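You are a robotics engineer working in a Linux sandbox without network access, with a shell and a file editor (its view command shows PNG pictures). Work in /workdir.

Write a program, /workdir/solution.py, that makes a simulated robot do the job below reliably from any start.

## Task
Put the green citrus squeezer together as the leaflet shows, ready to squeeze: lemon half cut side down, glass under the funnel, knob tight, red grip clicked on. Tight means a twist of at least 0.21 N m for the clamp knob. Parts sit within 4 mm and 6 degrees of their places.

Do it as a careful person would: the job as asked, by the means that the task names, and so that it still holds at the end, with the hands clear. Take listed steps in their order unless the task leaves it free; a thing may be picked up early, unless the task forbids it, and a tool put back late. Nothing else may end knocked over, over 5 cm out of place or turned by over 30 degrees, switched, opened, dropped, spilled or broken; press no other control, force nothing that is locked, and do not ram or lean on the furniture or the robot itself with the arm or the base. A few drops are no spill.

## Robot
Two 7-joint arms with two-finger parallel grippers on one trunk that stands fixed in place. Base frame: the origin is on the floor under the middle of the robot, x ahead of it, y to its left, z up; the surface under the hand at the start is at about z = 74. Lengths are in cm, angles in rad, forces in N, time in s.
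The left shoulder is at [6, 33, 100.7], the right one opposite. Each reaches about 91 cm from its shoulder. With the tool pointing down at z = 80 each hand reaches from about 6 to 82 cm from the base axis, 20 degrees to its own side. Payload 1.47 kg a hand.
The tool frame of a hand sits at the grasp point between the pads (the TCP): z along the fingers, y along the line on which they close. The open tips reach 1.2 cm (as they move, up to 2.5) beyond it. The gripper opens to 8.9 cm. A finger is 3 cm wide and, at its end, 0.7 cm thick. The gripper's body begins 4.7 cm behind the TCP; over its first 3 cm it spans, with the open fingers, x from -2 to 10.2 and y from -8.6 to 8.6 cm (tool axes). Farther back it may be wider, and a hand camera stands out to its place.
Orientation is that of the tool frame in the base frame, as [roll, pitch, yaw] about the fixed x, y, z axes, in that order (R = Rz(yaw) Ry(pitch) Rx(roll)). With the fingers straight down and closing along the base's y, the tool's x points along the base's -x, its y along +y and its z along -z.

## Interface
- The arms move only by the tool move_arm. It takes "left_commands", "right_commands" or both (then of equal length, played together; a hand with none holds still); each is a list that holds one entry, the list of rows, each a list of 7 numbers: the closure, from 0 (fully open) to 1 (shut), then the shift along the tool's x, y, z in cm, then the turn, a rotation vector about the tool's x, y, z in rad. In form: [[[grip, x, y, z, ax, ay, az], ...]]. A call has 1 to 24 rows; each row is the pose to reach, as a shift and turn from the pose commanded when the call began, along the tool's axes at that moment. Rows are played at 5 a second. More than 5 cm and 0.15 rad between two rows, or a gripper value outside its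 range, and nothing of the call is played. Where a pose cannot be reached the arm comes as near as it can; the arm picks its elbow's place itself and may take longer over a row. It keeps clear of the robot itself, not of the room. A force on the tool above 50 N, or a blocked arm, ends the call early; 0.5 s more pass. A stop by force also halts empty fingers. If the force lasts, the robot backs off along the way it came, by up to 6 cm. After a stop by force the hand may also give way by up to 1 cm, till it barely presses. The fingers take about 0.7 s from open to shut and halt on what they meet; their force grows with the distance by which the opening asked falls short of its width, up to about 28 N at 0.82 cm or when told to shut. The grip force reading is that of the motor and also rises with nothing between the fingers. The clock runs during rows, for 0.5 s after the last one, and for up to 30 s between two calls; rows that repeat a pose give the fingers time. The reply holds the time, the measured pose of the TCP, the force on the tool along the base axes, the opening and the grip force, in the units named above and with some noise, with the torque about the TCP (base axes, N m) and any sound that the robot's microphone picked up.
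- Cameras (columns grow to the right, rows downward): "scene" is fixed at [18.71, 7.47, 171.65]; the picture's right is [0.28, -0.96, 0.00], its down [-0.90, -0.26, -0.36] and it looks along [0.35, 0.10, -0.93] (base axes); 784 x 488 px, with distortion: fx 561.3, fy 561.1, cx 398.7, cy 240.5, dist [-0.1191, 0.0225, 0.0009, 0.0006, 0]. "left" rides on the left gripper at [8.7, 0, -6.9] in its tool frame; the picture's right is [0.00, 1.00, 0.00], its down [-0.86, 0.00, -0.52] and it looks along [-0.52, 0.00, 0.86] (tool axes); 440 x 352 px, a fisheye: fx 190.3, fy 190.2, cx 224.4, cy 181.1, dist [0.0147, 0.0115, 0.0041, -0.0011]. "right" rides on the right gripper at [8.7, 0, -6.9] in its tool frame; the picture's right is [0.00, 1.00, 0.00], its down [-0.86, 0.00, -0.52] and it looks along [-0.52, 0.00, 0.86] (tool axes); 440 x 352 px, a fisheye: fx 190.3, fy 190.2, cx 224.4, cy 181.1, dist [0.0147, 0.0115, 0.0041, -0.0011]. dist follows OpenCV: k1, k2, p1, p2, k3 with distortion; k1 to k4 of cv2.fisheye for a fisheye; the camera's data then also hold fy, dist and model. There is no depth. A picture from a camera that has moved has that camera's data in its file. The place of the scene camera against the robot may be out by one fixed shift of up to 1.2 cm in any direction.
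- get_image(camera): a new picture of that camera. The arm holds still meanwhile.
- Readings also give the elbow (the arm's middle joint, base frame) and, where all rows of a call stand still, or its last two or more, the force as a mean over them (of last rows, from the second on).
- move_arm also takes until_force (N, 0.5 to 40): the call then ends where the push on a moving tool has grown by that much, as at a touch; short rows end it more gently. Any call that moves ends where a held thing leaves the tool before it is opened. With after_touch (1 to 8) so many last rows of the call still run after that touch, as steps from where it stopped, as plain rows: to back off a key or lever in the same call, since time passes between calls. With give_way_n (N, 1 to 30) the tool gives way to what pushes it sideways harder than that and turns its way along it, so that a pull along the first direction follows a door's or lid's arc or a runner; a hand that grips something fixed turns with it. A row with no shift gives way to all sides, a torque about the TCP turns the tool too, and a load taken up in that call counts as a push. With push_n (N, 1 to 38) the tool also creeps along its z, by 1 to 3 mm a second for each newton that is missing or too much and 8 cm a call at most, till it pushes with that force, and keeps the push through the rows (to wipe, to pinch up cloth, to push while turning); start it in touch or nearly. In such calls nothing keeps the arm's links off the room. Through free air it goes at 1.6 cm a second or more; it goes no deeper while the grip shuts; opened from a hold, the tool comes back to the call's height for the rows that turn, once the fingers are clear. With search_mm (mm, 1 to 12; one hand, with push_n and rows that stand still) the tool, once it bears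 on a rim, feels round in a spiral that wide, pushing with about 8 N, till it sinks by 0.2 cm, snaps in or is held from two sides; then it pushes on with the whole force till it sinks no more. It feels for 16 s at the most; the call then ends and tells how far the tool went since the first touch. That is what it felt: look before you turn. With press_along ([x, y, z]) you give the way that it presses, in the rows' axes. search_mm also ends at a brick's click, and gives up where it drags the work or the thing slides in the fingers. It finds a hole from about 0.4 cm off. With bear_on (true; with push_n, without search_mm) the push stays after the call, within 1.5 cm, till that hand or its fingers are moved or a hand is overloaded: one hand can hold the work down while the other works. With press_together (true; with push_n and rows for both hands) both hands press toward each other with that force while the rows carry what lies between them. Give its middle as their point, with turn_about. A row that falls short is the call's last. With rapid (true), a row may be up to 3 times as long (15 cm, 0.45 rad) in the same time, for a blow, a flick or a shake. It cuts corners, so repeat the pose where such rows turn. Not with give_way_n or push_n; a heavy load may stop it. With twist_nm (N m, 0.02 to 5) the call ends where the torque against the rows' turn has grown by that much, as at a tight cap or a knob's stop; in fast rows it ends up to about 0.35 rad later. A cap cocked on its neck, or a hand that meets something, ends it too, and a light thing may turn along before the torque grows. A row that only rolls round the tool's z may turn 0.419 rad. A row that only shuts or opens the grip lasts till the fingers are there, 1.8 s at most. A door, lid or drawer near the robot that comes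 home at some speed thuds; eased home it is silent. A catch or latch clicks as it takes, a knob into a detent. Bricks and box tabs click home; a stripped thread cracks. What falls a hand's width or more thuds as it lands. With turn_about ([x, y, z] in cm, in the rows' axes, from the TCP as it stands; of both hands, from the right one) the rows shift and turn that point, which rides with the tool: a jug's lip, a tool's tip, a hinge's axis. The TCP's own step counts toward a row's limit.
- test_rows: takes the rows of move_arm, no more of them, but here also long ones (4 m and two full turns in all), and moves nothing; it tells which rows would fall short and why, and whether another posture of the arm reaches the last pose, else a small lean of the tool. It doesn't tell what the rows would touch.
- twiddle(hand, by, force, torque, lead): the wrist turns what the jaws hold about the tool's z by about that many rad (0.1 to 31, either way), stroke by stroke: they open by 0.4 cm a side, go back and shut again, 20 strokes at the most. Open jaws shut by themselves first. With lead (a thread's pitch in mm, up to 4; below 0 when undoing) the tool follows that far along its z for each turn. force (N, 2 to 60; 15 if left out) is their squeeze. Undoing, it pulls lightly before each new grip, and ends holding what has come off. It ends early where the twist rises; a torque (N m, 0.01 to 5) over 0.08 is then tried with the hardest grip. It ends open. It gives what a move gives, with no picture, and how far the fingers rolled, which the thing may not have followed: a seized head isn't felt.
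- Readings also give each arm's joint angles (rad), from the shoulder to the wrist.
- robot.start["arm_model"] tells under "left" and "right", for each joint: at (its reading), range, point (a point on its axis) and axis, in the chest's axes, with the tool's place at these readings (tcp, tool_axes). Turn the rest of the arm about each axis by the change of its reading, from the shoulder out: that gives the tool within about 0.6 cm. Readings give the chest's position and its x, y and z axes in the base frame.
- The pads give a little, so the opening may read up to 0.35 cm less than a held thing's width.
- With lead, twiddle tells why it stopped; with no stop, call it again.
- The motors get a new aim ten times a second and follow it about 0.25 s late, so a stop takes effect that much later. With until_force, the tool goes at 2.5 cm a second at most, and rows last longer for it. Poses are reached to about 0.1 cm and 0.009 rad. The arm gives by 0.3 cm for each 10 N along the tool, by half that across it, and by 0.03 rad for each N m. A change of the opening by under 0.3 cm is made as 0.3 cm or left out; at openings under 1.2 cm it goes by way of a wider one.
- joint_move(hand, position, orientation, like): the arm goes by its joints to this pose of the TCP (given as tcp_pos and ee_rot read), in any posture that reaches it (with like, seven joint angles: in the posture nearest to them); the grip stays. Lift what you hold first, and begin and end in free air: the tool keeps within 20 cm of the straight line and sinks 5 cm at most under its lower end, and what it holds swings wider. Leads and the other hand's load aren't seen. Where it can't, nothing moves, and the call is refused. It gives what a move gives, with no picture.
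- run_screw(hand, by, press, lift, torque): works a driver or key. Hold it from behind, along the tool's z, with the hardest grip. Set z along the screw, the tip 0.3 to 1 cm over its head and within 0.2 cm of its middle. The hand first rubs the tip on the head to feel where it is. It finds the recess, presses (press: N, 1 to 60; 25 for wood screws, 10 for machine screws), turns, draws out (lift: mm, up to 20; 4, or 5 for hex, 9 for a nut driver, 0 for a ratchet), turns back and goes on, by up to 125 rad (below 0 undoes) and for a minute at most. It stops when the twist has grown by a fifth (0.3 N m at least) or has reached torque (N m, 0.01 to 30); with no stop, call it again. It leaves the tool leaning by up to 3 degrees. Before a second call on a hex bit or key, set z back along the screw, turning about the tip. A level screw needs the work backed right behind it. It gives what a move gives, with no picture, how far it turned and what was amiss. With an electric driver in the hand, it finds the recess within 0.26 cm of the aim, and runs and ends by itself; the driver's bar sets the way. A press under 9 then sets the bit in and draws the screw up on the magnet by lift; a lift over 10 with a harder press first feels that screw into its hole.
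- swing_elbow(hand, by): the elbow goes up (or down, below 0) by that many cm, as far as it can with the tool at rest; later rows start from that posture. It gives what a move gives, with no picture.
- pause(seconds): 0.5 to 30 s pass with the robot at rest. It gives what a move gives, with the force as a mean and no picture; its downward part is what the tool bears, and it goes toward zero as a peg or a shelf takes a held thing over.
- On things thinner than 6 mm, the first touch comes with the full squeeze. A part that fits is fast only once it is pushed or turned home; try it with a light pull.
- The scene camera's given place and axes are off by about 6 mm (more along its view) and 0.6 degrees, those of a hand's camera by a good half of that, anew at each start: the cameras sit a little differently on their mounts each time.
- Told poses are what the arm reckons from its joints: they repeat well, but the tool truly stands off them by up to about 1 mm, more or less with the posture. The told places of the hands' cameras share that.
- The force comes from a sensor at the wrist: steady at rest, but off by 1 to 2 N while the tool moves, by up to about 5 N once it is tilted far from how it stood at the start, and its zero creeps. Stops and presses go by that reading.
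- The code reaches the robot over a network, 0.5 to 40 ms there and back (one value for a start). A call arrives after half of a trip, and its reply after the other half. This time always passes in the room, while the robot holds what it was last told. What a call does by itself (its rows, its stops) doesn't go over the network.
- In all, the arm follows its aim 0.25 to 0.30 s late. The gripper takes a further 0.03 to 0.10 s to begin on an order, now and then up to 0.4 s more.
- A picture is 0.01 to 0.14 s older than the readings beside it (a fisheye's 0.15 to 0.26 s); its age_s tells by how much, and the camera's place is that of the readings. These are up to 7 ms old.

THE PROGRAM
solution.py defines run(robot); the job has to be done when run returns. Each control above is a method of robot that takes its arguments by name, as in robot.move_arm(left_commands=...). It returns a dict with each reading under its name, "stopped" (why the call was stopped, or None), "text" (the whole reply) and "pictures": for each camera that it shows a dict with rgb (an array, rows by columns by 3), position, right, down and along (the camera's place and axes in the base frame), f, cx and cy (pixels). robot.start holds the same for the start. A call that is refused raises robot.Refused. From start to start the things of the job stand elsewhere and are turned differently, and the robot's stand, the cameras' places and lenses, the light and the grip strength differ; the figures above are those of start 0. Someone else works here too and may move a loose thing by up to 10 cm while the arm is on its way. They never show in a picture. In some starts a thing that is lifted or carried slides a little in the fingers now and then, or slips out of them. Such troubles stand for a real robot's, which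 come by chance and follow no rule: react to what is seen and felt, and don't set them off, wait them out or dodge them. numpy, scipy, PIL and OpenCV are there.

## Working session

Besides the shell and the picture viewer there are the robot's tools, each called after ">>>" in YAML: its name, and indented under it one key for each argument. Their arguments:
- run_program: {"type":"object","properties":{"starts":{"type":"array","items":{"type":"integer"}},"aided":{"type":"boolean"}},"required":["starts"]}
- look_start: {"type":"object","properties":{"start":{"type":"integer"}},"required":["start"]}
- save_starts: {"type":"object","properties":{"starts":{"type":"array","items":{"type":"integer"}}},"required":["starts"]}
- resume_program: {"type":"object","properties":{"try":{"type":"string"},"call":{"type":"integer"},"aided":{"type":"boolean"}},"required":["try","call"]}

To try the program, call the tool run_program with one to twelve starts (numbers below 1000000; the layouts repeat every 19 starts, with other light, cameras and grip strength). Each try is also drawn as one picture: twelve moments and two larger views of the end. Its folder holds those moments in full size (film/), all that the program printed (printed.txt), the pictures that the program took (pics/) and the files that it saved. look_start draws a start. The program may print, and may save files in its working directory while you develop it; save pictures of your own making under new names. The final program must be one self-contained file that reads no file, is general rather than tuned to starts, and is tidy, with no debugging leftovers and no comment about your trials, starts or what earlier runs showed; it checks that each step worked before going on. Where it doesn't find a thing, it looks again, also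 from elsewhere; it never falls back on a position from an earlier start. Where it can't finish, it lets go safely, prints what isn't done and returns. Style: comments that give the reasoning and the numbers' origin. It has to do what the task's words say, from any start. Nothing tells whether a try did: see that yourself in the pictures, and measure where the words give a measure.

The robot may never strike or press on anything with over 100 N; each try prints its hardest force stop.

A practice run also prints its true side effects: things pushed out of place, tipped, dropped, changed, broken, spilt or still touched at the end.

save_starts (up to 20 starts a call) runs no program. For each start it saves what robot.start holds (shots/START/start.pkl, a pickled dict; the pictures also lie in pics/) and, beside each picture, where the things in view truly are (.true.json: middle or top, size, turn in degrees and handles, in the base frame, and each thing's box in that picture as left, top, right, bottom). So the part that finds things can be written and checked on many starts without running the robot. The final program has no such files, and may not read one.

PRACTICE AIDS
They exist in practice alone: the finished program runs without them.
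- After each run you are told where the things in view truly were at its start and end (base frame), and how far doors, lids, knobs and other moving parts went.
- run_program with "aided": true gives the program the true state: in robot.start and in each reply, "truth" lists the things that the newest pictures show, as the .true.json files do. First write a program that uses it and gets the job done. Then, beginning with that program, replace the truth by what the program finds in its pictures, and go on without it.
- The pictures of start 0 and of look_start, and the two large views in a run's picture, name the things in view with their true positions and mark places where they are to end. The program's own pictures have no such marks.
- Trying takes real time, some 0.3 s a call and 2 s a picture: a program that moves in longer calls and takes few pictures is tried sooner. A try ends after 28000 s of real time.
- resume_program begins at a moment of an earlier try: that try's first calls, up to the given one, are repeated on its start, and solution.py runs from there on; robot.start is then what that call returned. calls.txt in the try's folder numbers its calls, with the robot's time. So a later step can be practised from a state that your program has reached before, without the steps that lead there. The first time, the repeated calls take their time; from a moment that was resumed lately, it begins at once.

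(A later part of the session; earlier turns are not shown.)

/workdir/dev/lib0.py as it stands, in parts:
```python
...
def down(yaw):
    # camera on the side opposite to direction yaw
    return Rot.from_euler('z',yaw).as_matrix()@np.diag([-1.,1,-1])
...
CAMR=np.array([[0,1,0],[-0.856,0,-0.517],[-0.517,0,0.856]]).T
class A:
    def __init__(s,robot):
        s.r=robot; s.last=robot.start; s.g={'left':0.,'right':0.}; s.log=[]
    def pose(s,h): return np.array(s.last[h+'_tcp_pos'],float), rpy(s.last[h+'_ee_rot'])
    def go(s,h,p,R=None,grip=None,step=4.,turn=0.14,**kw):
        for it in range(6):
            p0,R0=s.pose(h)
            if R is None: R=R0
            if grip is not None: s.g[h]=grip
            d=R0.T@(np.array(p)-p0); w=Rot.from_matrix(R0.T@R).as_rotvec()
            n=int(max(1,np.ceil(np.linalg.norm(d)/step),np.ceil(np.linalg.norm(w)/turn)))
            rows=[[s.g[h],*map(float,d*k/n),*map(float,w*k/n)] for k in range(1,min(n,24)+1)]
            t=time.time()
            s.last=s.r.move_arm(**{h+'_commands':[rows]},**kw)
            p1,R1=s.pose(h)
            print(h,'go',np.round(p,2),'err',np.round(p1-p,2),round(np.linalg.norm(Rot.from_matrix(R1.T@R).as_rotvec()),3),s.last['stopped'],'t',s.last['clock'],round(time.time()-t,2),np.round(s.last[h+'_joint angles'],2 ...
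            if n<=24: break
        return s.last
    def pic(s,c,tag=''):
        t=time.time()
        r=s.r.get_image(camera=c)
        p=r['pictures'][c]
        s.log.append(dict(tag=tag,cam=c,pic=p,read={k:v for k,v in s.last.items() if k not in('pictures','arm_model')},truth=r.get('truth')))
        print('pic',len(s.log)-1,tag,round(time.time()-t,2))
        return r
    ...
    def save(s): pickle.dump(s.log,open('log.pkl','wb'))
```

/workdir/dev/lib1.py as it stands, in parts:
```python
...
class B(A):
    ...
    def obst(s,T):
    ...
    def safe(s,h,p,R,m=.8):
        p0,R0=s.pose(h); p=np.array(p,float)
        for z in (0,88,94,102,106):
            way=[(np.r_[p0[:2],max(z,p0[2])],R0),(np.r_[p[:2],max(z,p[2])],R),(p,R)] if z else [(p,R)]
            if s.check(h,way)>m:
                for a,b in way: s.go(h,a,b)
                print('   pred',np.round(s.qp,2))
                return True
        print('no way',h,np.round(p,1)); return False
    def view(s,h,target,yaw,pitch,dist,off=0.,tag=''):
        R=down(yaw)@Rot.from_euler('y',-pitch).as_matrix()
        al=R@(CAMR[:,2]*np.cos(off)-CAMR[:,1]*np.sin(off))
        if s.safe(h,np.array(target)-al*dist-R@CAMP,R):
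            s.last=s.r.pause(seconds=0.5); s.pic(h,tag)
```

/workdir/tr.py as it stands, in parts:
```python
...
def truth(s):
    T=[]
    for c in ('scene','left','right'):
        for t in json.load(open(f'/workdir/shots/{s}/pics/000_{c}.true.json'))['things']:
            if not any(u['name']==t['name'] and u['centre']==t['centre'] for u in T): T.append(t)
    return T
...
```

```bash
cd /workdir; cat > dev/vt.py <<'E'
import numpy as np,cv2,pickle
def proj(p,X):
    Rm=np.array([p['right'],p['down'],p['along']]); c=(np.asarray(X,float)-p['position'])@Rm.T
    k=p['dist']
    if p['model']=='fisheye':
        r=np.hypot(c[...,0],c[...,1])+1e-12; t=np.arctan2(r,c[...,2]); t2=t*t
        s=t*(1+t2*(k[0]+t2*(k[1]+t2*(k[2]+t2*k[3]))))/r
        return np.stack([p['f']*s*c[...,0]+p['cx'],p['fy']*s*c[...,1]+p['cy']],-1)
    x=c[...,0]/c[...,2]; y=c[...,1]/c[...,2]; r2=x*x+y*y; d=1+r2*(k[0]+r2*(k[1]+r2*k[4]))
    return np.stack([p['f']*(x*d+2*k[2]*x*y+k[3]*(r2+2*x*x))+p['cx'],p['fy']*(y*d+k[2]*(r2+2*y*y)+2*k[3]*x*y)+p['cy']],-1)
def vcam(p,T,half,n):
    a=np.asarray(T,float)-p['position']; d=np.linalg.norm(a); a=a/d
    r=np.cross(a,[0,0,1.]) if abs(a[2])<.99 else -np.array(p['right'])
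    r=r-a*(r@a); r/=np.linalg.norm(r); dn=np.cross(a,r)
    return dict(position=p['position'],right=r,down=dn,along=a,f=n/2*d/half,fy=n/2*d/half,cx=n/2-.5,cy=n/2-.5,dist=[0]*5,model='radial')
def rect(p,T,half,n=440,ret=False):
    v=vcam(p,T,half,n); g=(np.arange(n)-v['cx'])/v['f']
    X=v['position']+v['along']+g[None,:,None]*v['right']+g[:,None,None]*v['down']
    uv=proj(p,X).astype(np.float32)
    im=cv2.remap(np.ascontiguousarray(p['rgb'][...,::-1]),uv[...,0],uv[...,1],cv2.INTER_CUBIC)
    return (im,v) if ret else im
def sheet(ims,w,fn):
    ims=list(ims)
    while len(ims)%w: ims.append(np.zeros_like(ims[0]))
    cv2.imwrite(fn,np.vstack([np.hstack(ims[i:i+w]) for i in range(0,len(ims),w)]))
def lab(im,t):
    cv2.putText(im,str(t),(4,16),0,.5,(0,0,0),3); cv2.putText(im,str(t),(4,16),0,.5,(0,255,255),1); return im
E
cat > dev/s1.py <<'E'
import sys; sys.path.insert(0,'/workdir/dev'); sys.path.insert(0,'/workdir')
from vt import *; from tr import truth
L=pickle.load(open('/workdir/runs/004_start0/log.pkl','rb'))
T={t['name']:t['centre'] for t in truth(0)}; T['top']=[61.9,10.2,96]; T['stand']=[56,10,75]
print([(i,l['tag']) for i,l in enumerate(L)])
def S(names,fn,w=4,n=400):
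    sheet([lab(rect(l['pic'],T[l['tag']],names[l['tag']],n),i) for i,l in enumerate(L) if l['tag'] in names],w,fn)
S({'squeezer head':7.5},'v/a.png',3,520)
S({'top':3,'stand':10},'v/b.png')
S({'lever grip':4,'lever rod':7},'v/c.png',4,380)
S({'funnel bracket':7,'juice funnel':5},'v/d.png',4,380)
S({'round strainer':4,'clamp knob':3,'drip dish':4,'spacer sleeve':4,'juice glass':5,'small lemon half':4},'v/e.png',7,250)
E
python3 dev/s1.py
```

```text
[(0, 'round strainer'), (1, 'round strainer'), (2, 'round strainer'), (3, 'round strainer'), (4, 'round strainer'), (5, 'round strainer'), (6, 'small lemon half'), (7, 'small lemon half'), (8, 'small lemon half'), (9, 'small lemon half'), (10, 'clamp knob'), (11, 'clamp knob'), (12, 'clamp knob'), (13, 'clamp knob'), (14, 'squeezer head'), (15, 'squeezer head'), (16, 'squeezer head'), (17, 'squeezer head'), (18, 'squeezer head'), (19, 'squeezer head'), (20, 'lever grip'), (21, 'lever grip'), (22, 'lever grip'), (23, 'lever grip'), (24, 'lever grip'), (25, 'lever grip'), (26, 'lever rod'), (27, 'lever rod'), (28, 'lever rod'), (29, 'lever rod'), (30, 'stand'), (31, 'top'), (32, 'top'), (33, 'top'), (34, 'top'), (35, 'drip dish'), (36, 'drip dish'), (37, 'drip dish'), (38, 'drip dish'), (39, 'drip dish'), (40, 'drip dish'), (41, 'drip dish'), (42, 'spacer sleeve'), (43, 'spacer sleeve'), (44, 'spacer sleeve'), (45, 'spacer sleeve'), (46, 'spacer sleeve'), (47, 'spacer sleeve'), (48, 'spacer sleeve'), (49, 'juice glass'), (50, 'juice glass'), (51, 'juice glass'), (52, 'juice glass'), (53, 'juice glass'), (54, 'juice glass'), (55, 'juice glass'), (56, 'funnel bracket'), (57, 'funnel bracket'), (58, 'funnel bracket'), (59, 'funnel bracket'), (60, 'funnel bracket'), (61, 'funnel bracket'), (62, 'funnel bracket'), (63, 'juice funnel'),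 (64, 'juice funnel'), (65, 'juice funnel'), (66, 'juice funnel'), (67, 'juice funnel'), (68, 'juice funnel'), (69, 'juice funnel'), (70, 'top')]
```

View /workdir/v/a.png

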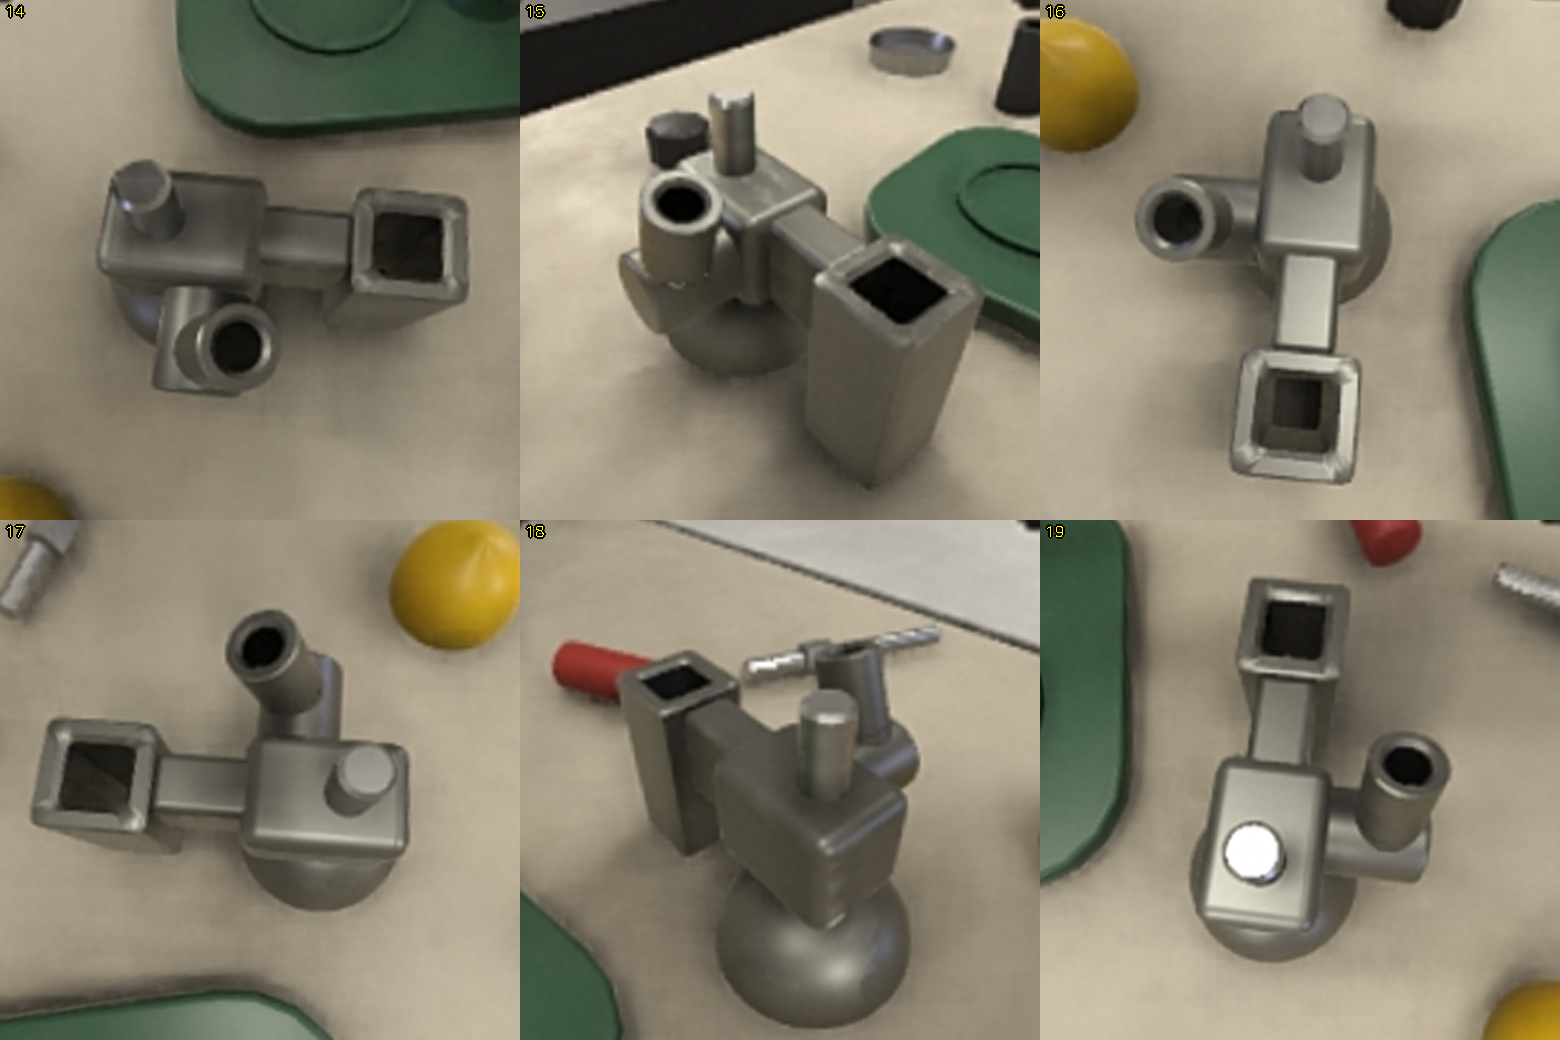

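View /workdir/v/b.png

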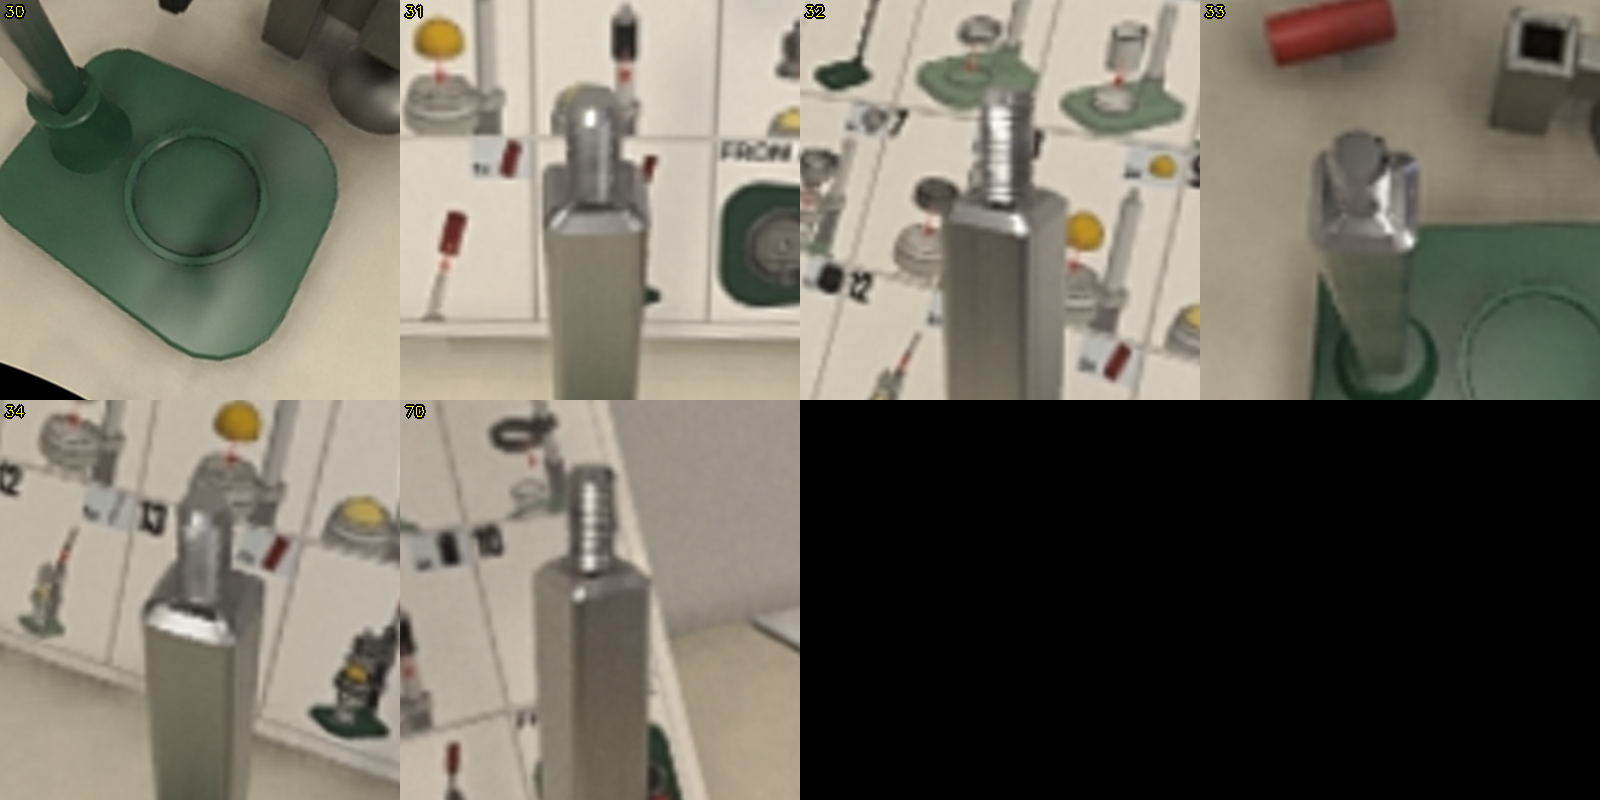

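View /workdir/v/c.png

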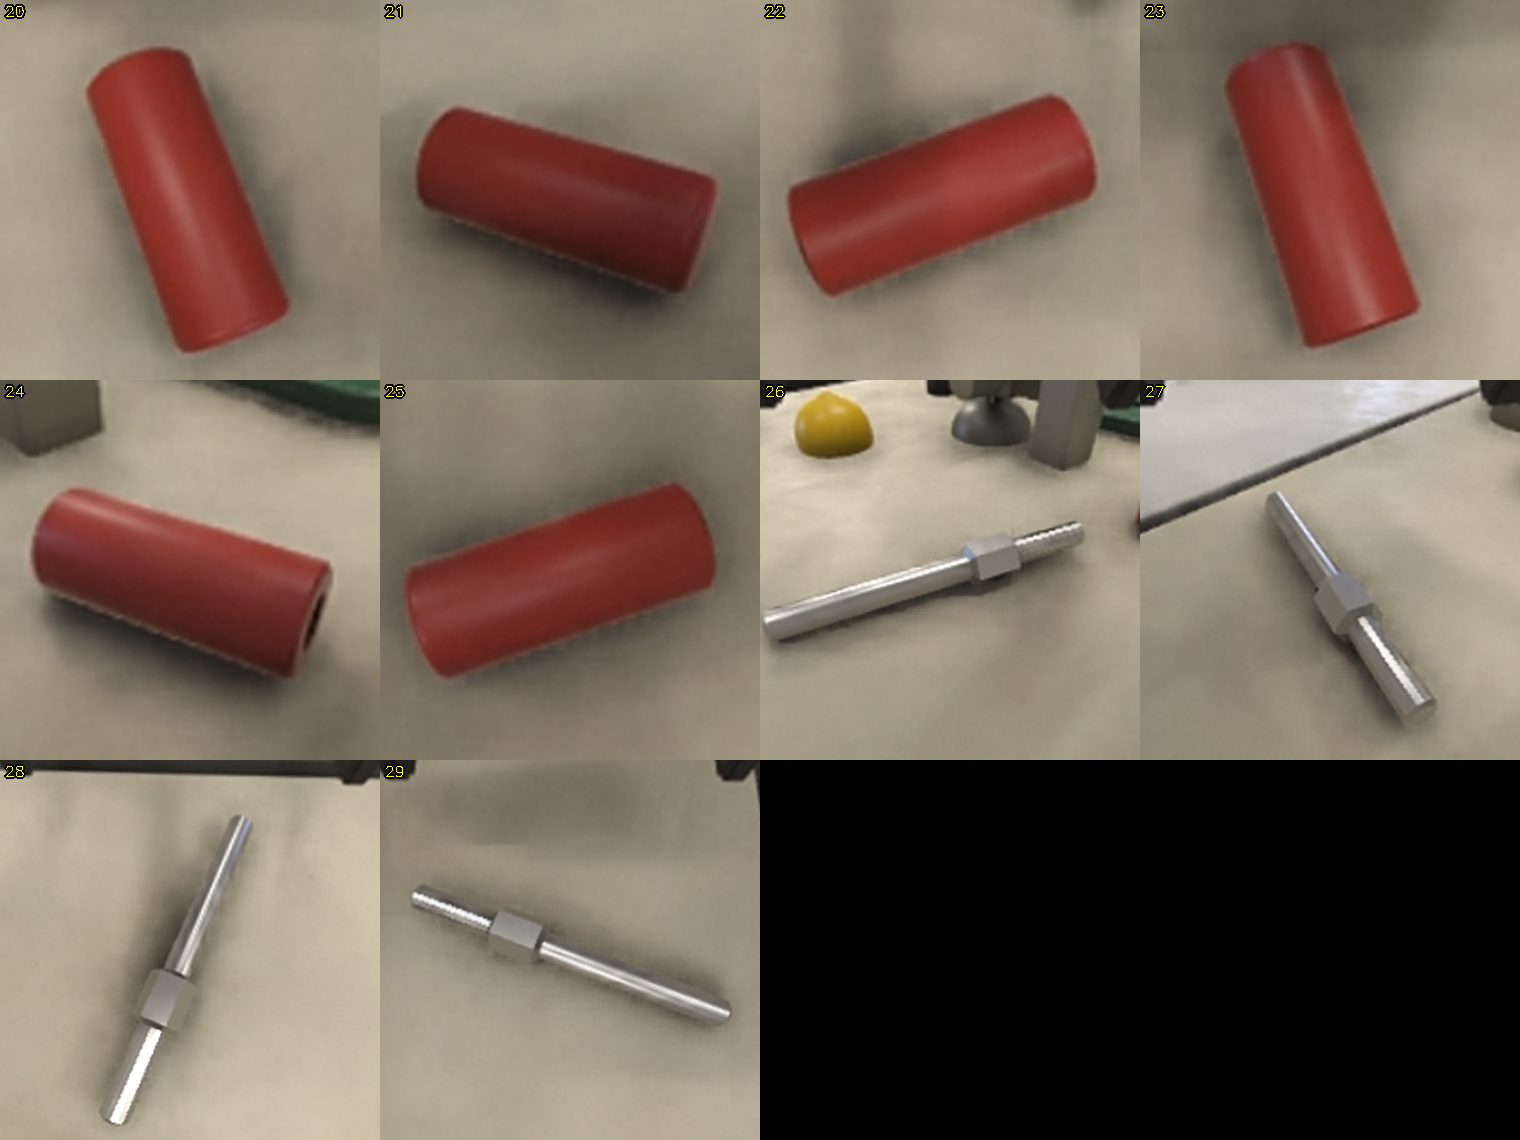

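View /workdir/v/d.png

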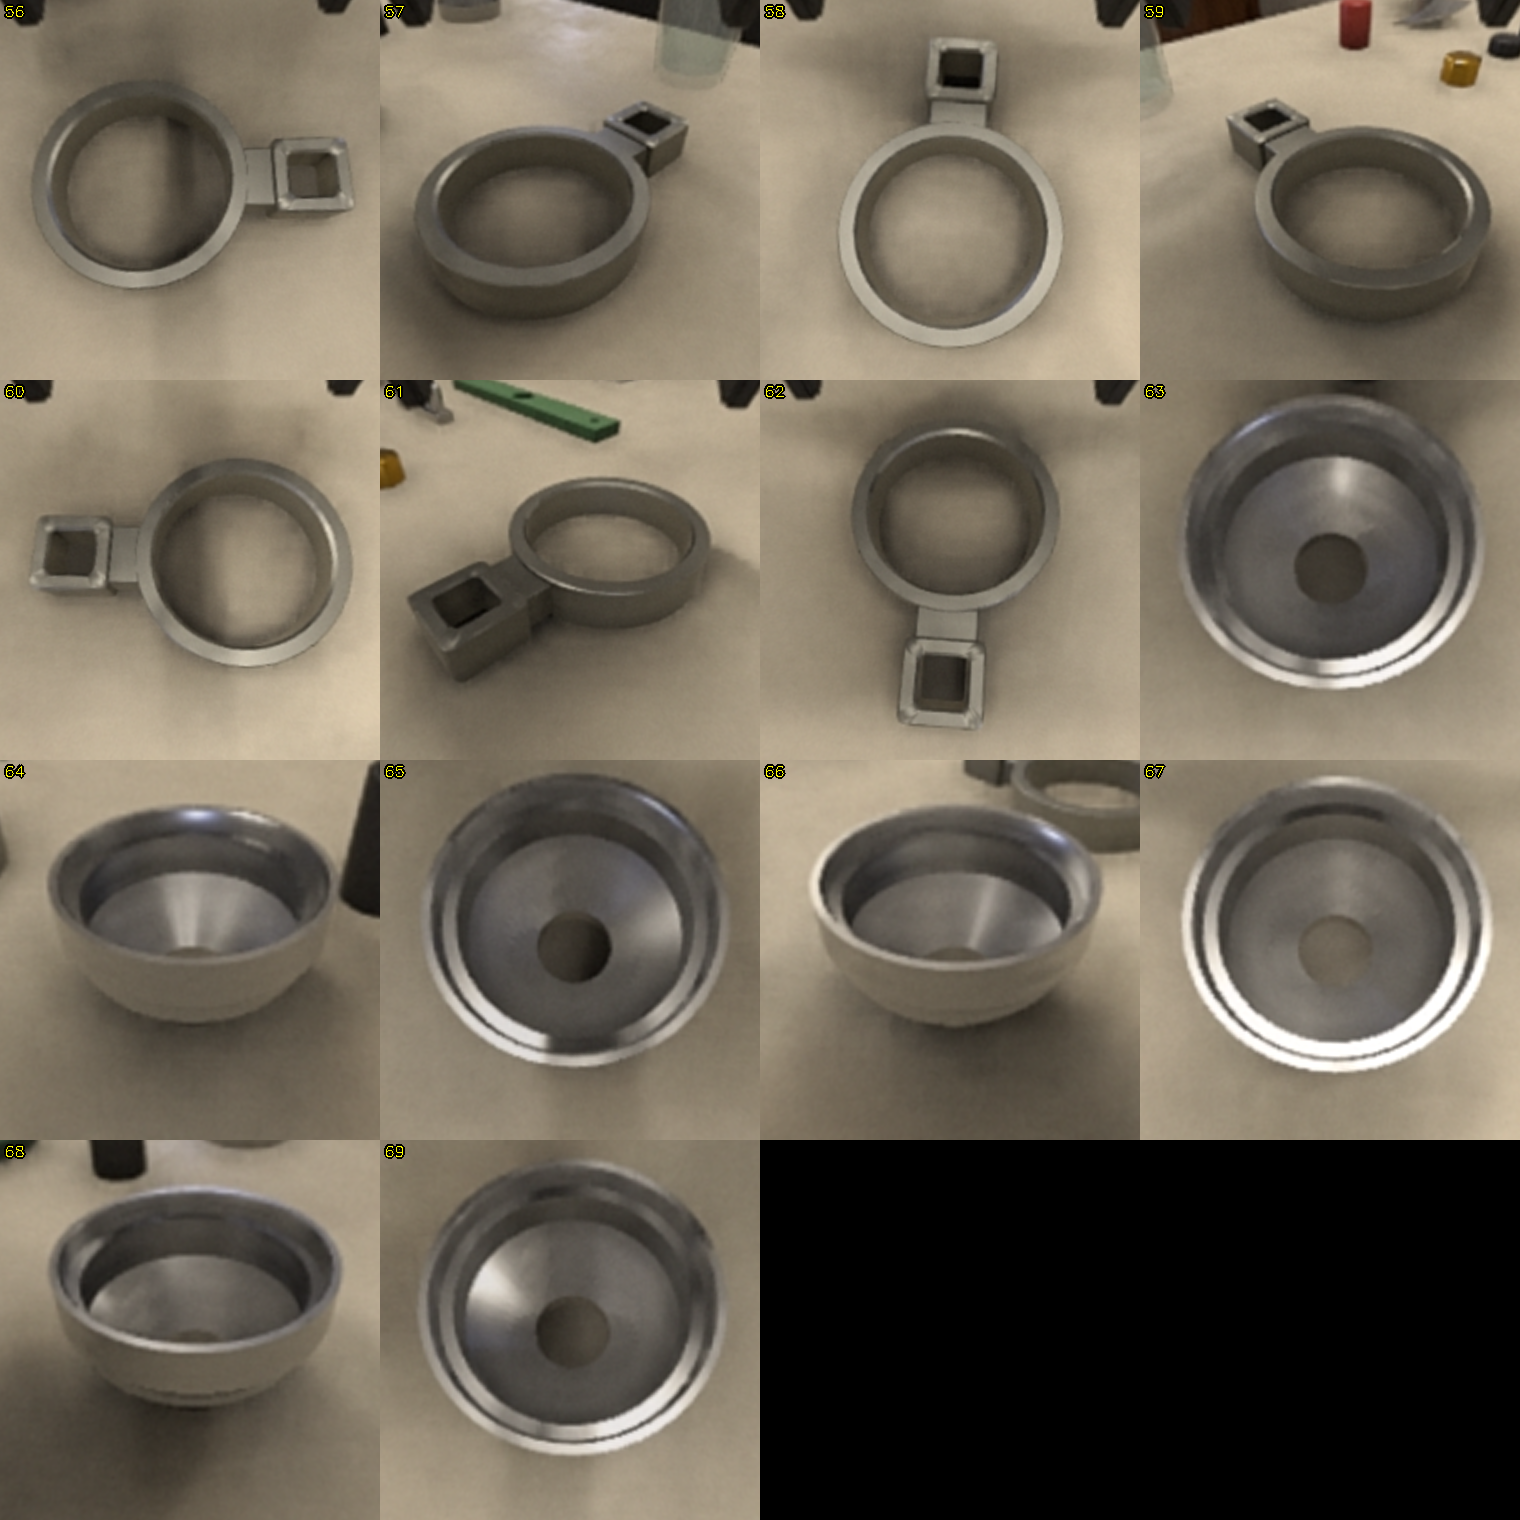

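View /workdir/v/e.png

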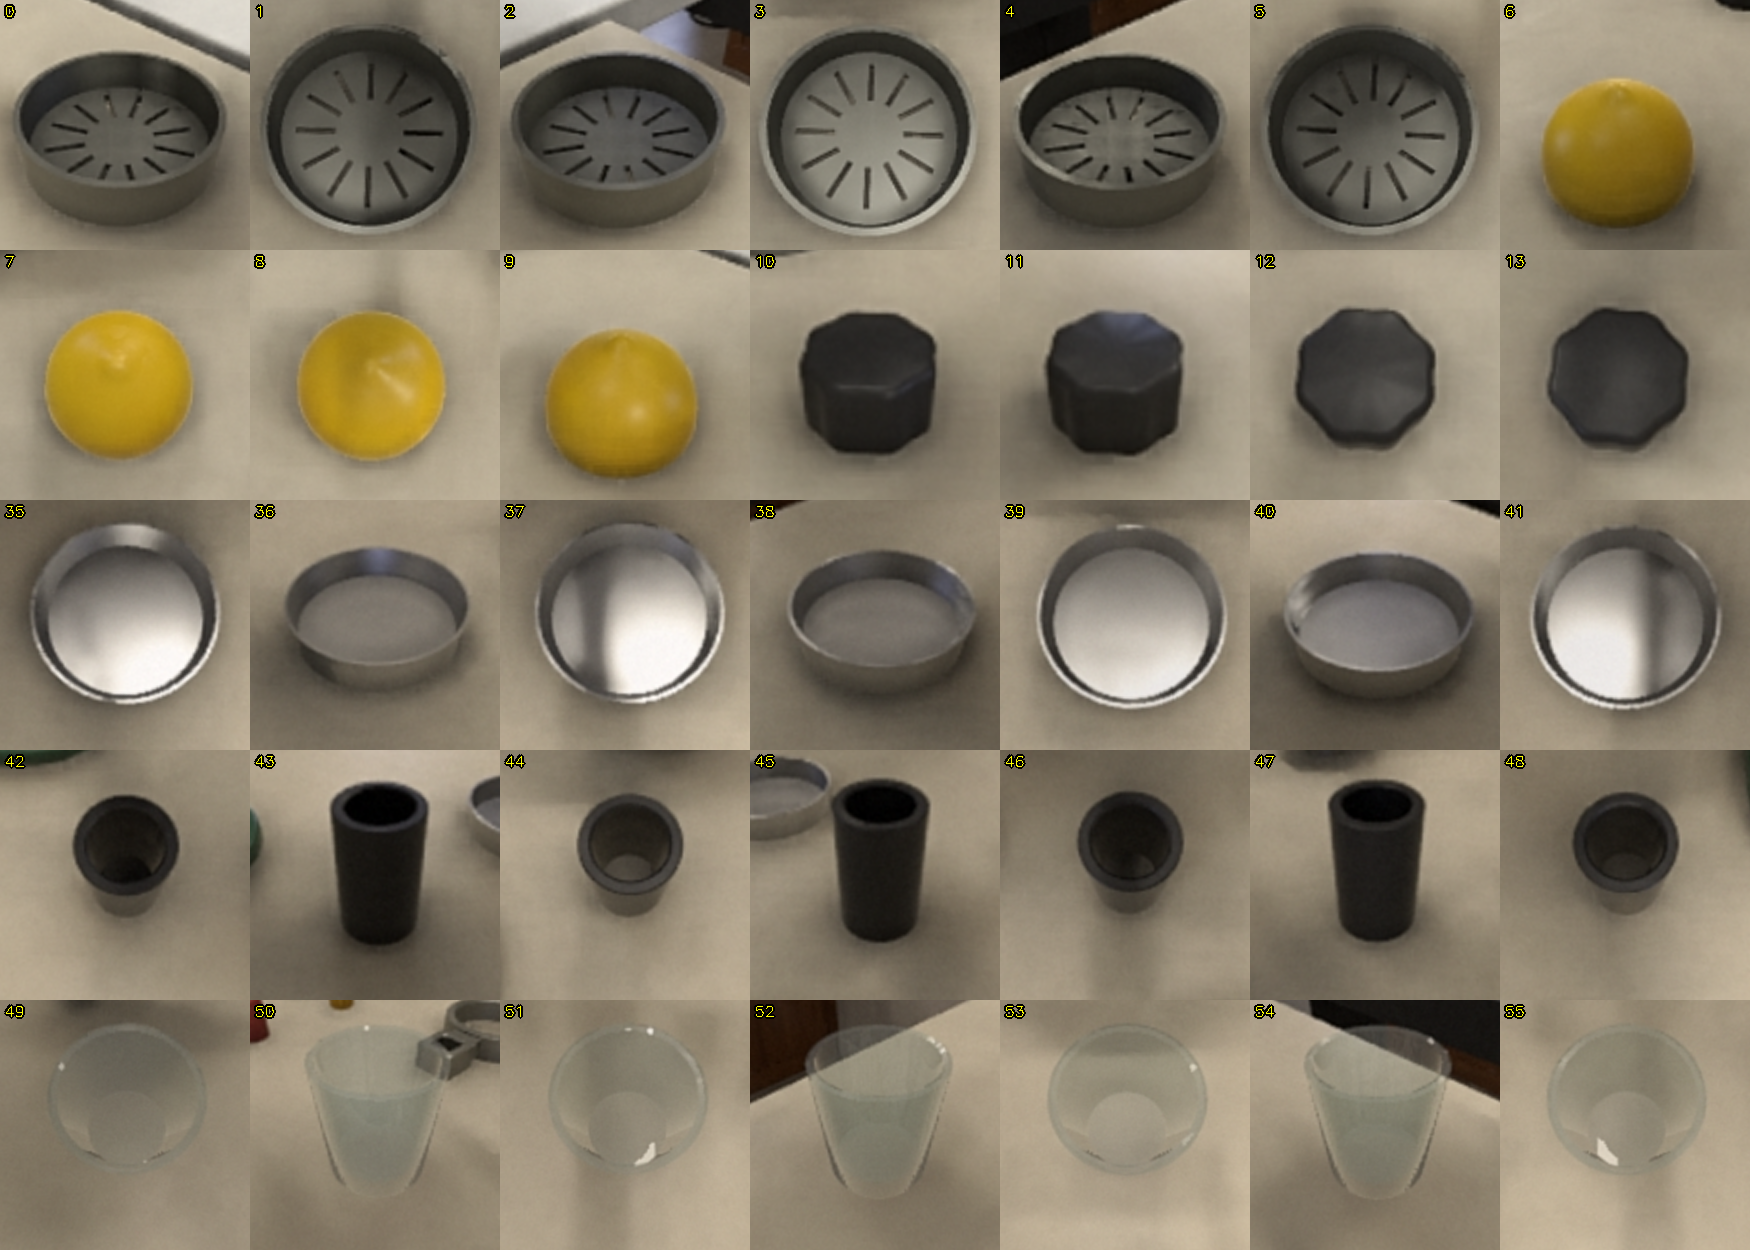

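```bash
cd /workdir; cat > dev/e3.py <<'E'
def run(robot):
    a=B(robot); a.obst(robot.start['truth'])
    a.go('left',[30,50,108],down(0))
    a.safe('right',[55,-5,104],down(0))
    T=a.pic('right')['truth']; a.obst(T)
    c=[t for t in T if 'leaflet' in t['name']][0]['centre']; print(c)
    for h,ys in (('right',(-16,-8,0)),('left',(0,8,16))):
      for y in ys:
        for z in (94,87,80):
            for yaw,pit,d in ((0,.6,13),(0.4,.6,13),(-.4,.6,13),(0,.5,15),(0.5,.3,15),(-.5,.3,15)):
                n=len(a.log)
                a.view(h,[c[0]-9.7+.4*(z-74),c[1]+y,z],yaw,pit,d,0.0,(c[0]-9.7+.4*(z-74),c[1]+y,z))
                if len(a.log)>n: break
      a.safe(h,[35,-30 if h=='right' else 40,106],down(0))
    a.save()
E
sed -i "s/print(h,'go'/s.verbose and print(h,'go'/; s/^class A:/class A:\n    verbose=False/; s/        print('pic',len/        s.verbose and print('pic',len/" dev/lib0.py; sed -i "s/print('   pred'/s.verbose and print('   pred'/; s/print('no way'/s.verbose and print('no way'/" dev/lib1.py
cat dev/lib1.py dev/e3.py > solution.py
```

```text
(no output)
```

>>> run_program:
  starts: [11]
  aided: true

```text
start 11: the program ran to its end; ended at 53 s after 41 calls; force stops 0; side effects: none; picture: runs/005_start11/film.png
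truly, at the start (base frame, cm): squeezer stand middle [50.5, 7.8, 85.8], turned -83.0 degrees; drip dish middle [39.5, 20.8, 74.7], turned 75.0 degrees; juice glass middle [36.1, 36.7, 76.8], turned 166.0 degrees; spacer sleeve middle [38.8, -0.8, 76.4], turned 98.0 degrees; spacer sleeve middle [53.2, 29.0, 76.4], turned -43.0 degrees; funnel bracket middle [66.4, 33.6, 74.9], turned 129.0 degrees; juice funnel middle [66.6, 14.4, 76.2], turned 85.0 degrees; round strainer middle [45.7, -6.6, 74.8], turned -94.0 degrees; small lemon half middle [56.6, -21.0, 75.7], turned -48.0 degrees; squeezer head middle [57.8, -9.2, 78.1], turned 122.0 degrees; lever rod middle [66.5, -26.0, 74.7], turned 92.0 degrees; clamp knob middle [45.7, -15.1, 75.0], turned 113.0 degrees; lever grip middle [34.6, -16.0, 75.2], turned -173.0 degrees; crank knob middle [41.2, 50.5, 75.6], turned -90.0 degrees; crown nut middle [50.2, 50.5, 74.8], turned -90.0 degrees
truly, at the end (base frame, cm): squeezer stand middle [50.5, 7.8, 85.8], turned -83.0 degrees; drip dish middle [39.5, 20.8, 74.7], turned 75.0 degrees; juice glass middle [36.1, 36.7, 76.8], turned 166.0 degrees; spacer sleeve middle [38.8, -0.8, 76.4], turned 98.0 degrees; spacer sleeve middle [53.2, 29.0, 76.4], turned -43.0 degrees; funnel bracket middle [66.4, 33.6, 74.9], turned 129.0 degrees; juice funnel middle [66.6, 14.4, 76.2], turned 85.0 degrees; round strainer middle [45.7, -6.6, 74.8], turned -94.0 degrees; small lemon half middle [56.6, -21.0, 75.7], turned -48.0 degrees; squeezer head middle [57.8, -9.2, 78.1], turned 122.0 degrees; lever rod middle [66.5, -26.0, 74.7], turned 92.0 degrees; clamp knob middle [45.7, -15.1, 75.0], turned 113.0 degrees; lever grip middle [34.6, -16.0, 75.2], turned -173.0 degrees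; crank knob middle [41.2, 50.5, 75.6], turned -90.0 degrees; crown nut middle [50.2, 50.5, 74.8], turned -90.0 degrees; mill paddle middle [40.2, 61.0, 78.7], turned -90.0 degrees
[84.2, -4.9, 87.3]
```

```bash
cd /workdir; cat > dev/s2.py <<'E'
import sys; sys.path.insert(0,'/workdir/dev'); sys.path.insert(0,'/workdir')
from vt import *
L=pickle.load(open('/workdir/runs/005_start11/log.pkl','rb'))
print([(i,np.round(l['tag'],0).tolist()) for i,l in enumerate(L) if l['tag']])
sel=[l for l in L if l['tag'] and l['tag'][2]==80]
sheet([lab(rect(l['pic'],l['tag'],9,600),l['tag']) for l in sel][:6],3,'v/a.png')
E
python3 dev/s2.py
```

```text
[(1, [82.0, -21.0, 94.0]), (2, [80.0, -21.0, 87.0]), (3, [77.0, -21.0, 80.0]), (4, [82.0, -13.0, 94.0]), (5, [80.0, -13.0, 87.0]), (6, [77.0, -13.0, 80.0]), (7, [82.0, -5.0, 94.0]), (8, [80.0, -5.0, 87.0]), (9, [77.0, -5.0, 80.0]), (10, [82.0, 11.0, 94.0]), (11, [80.0, 11.0, 87.0]), (12, [77.0, 11.0, 80.0])]
```

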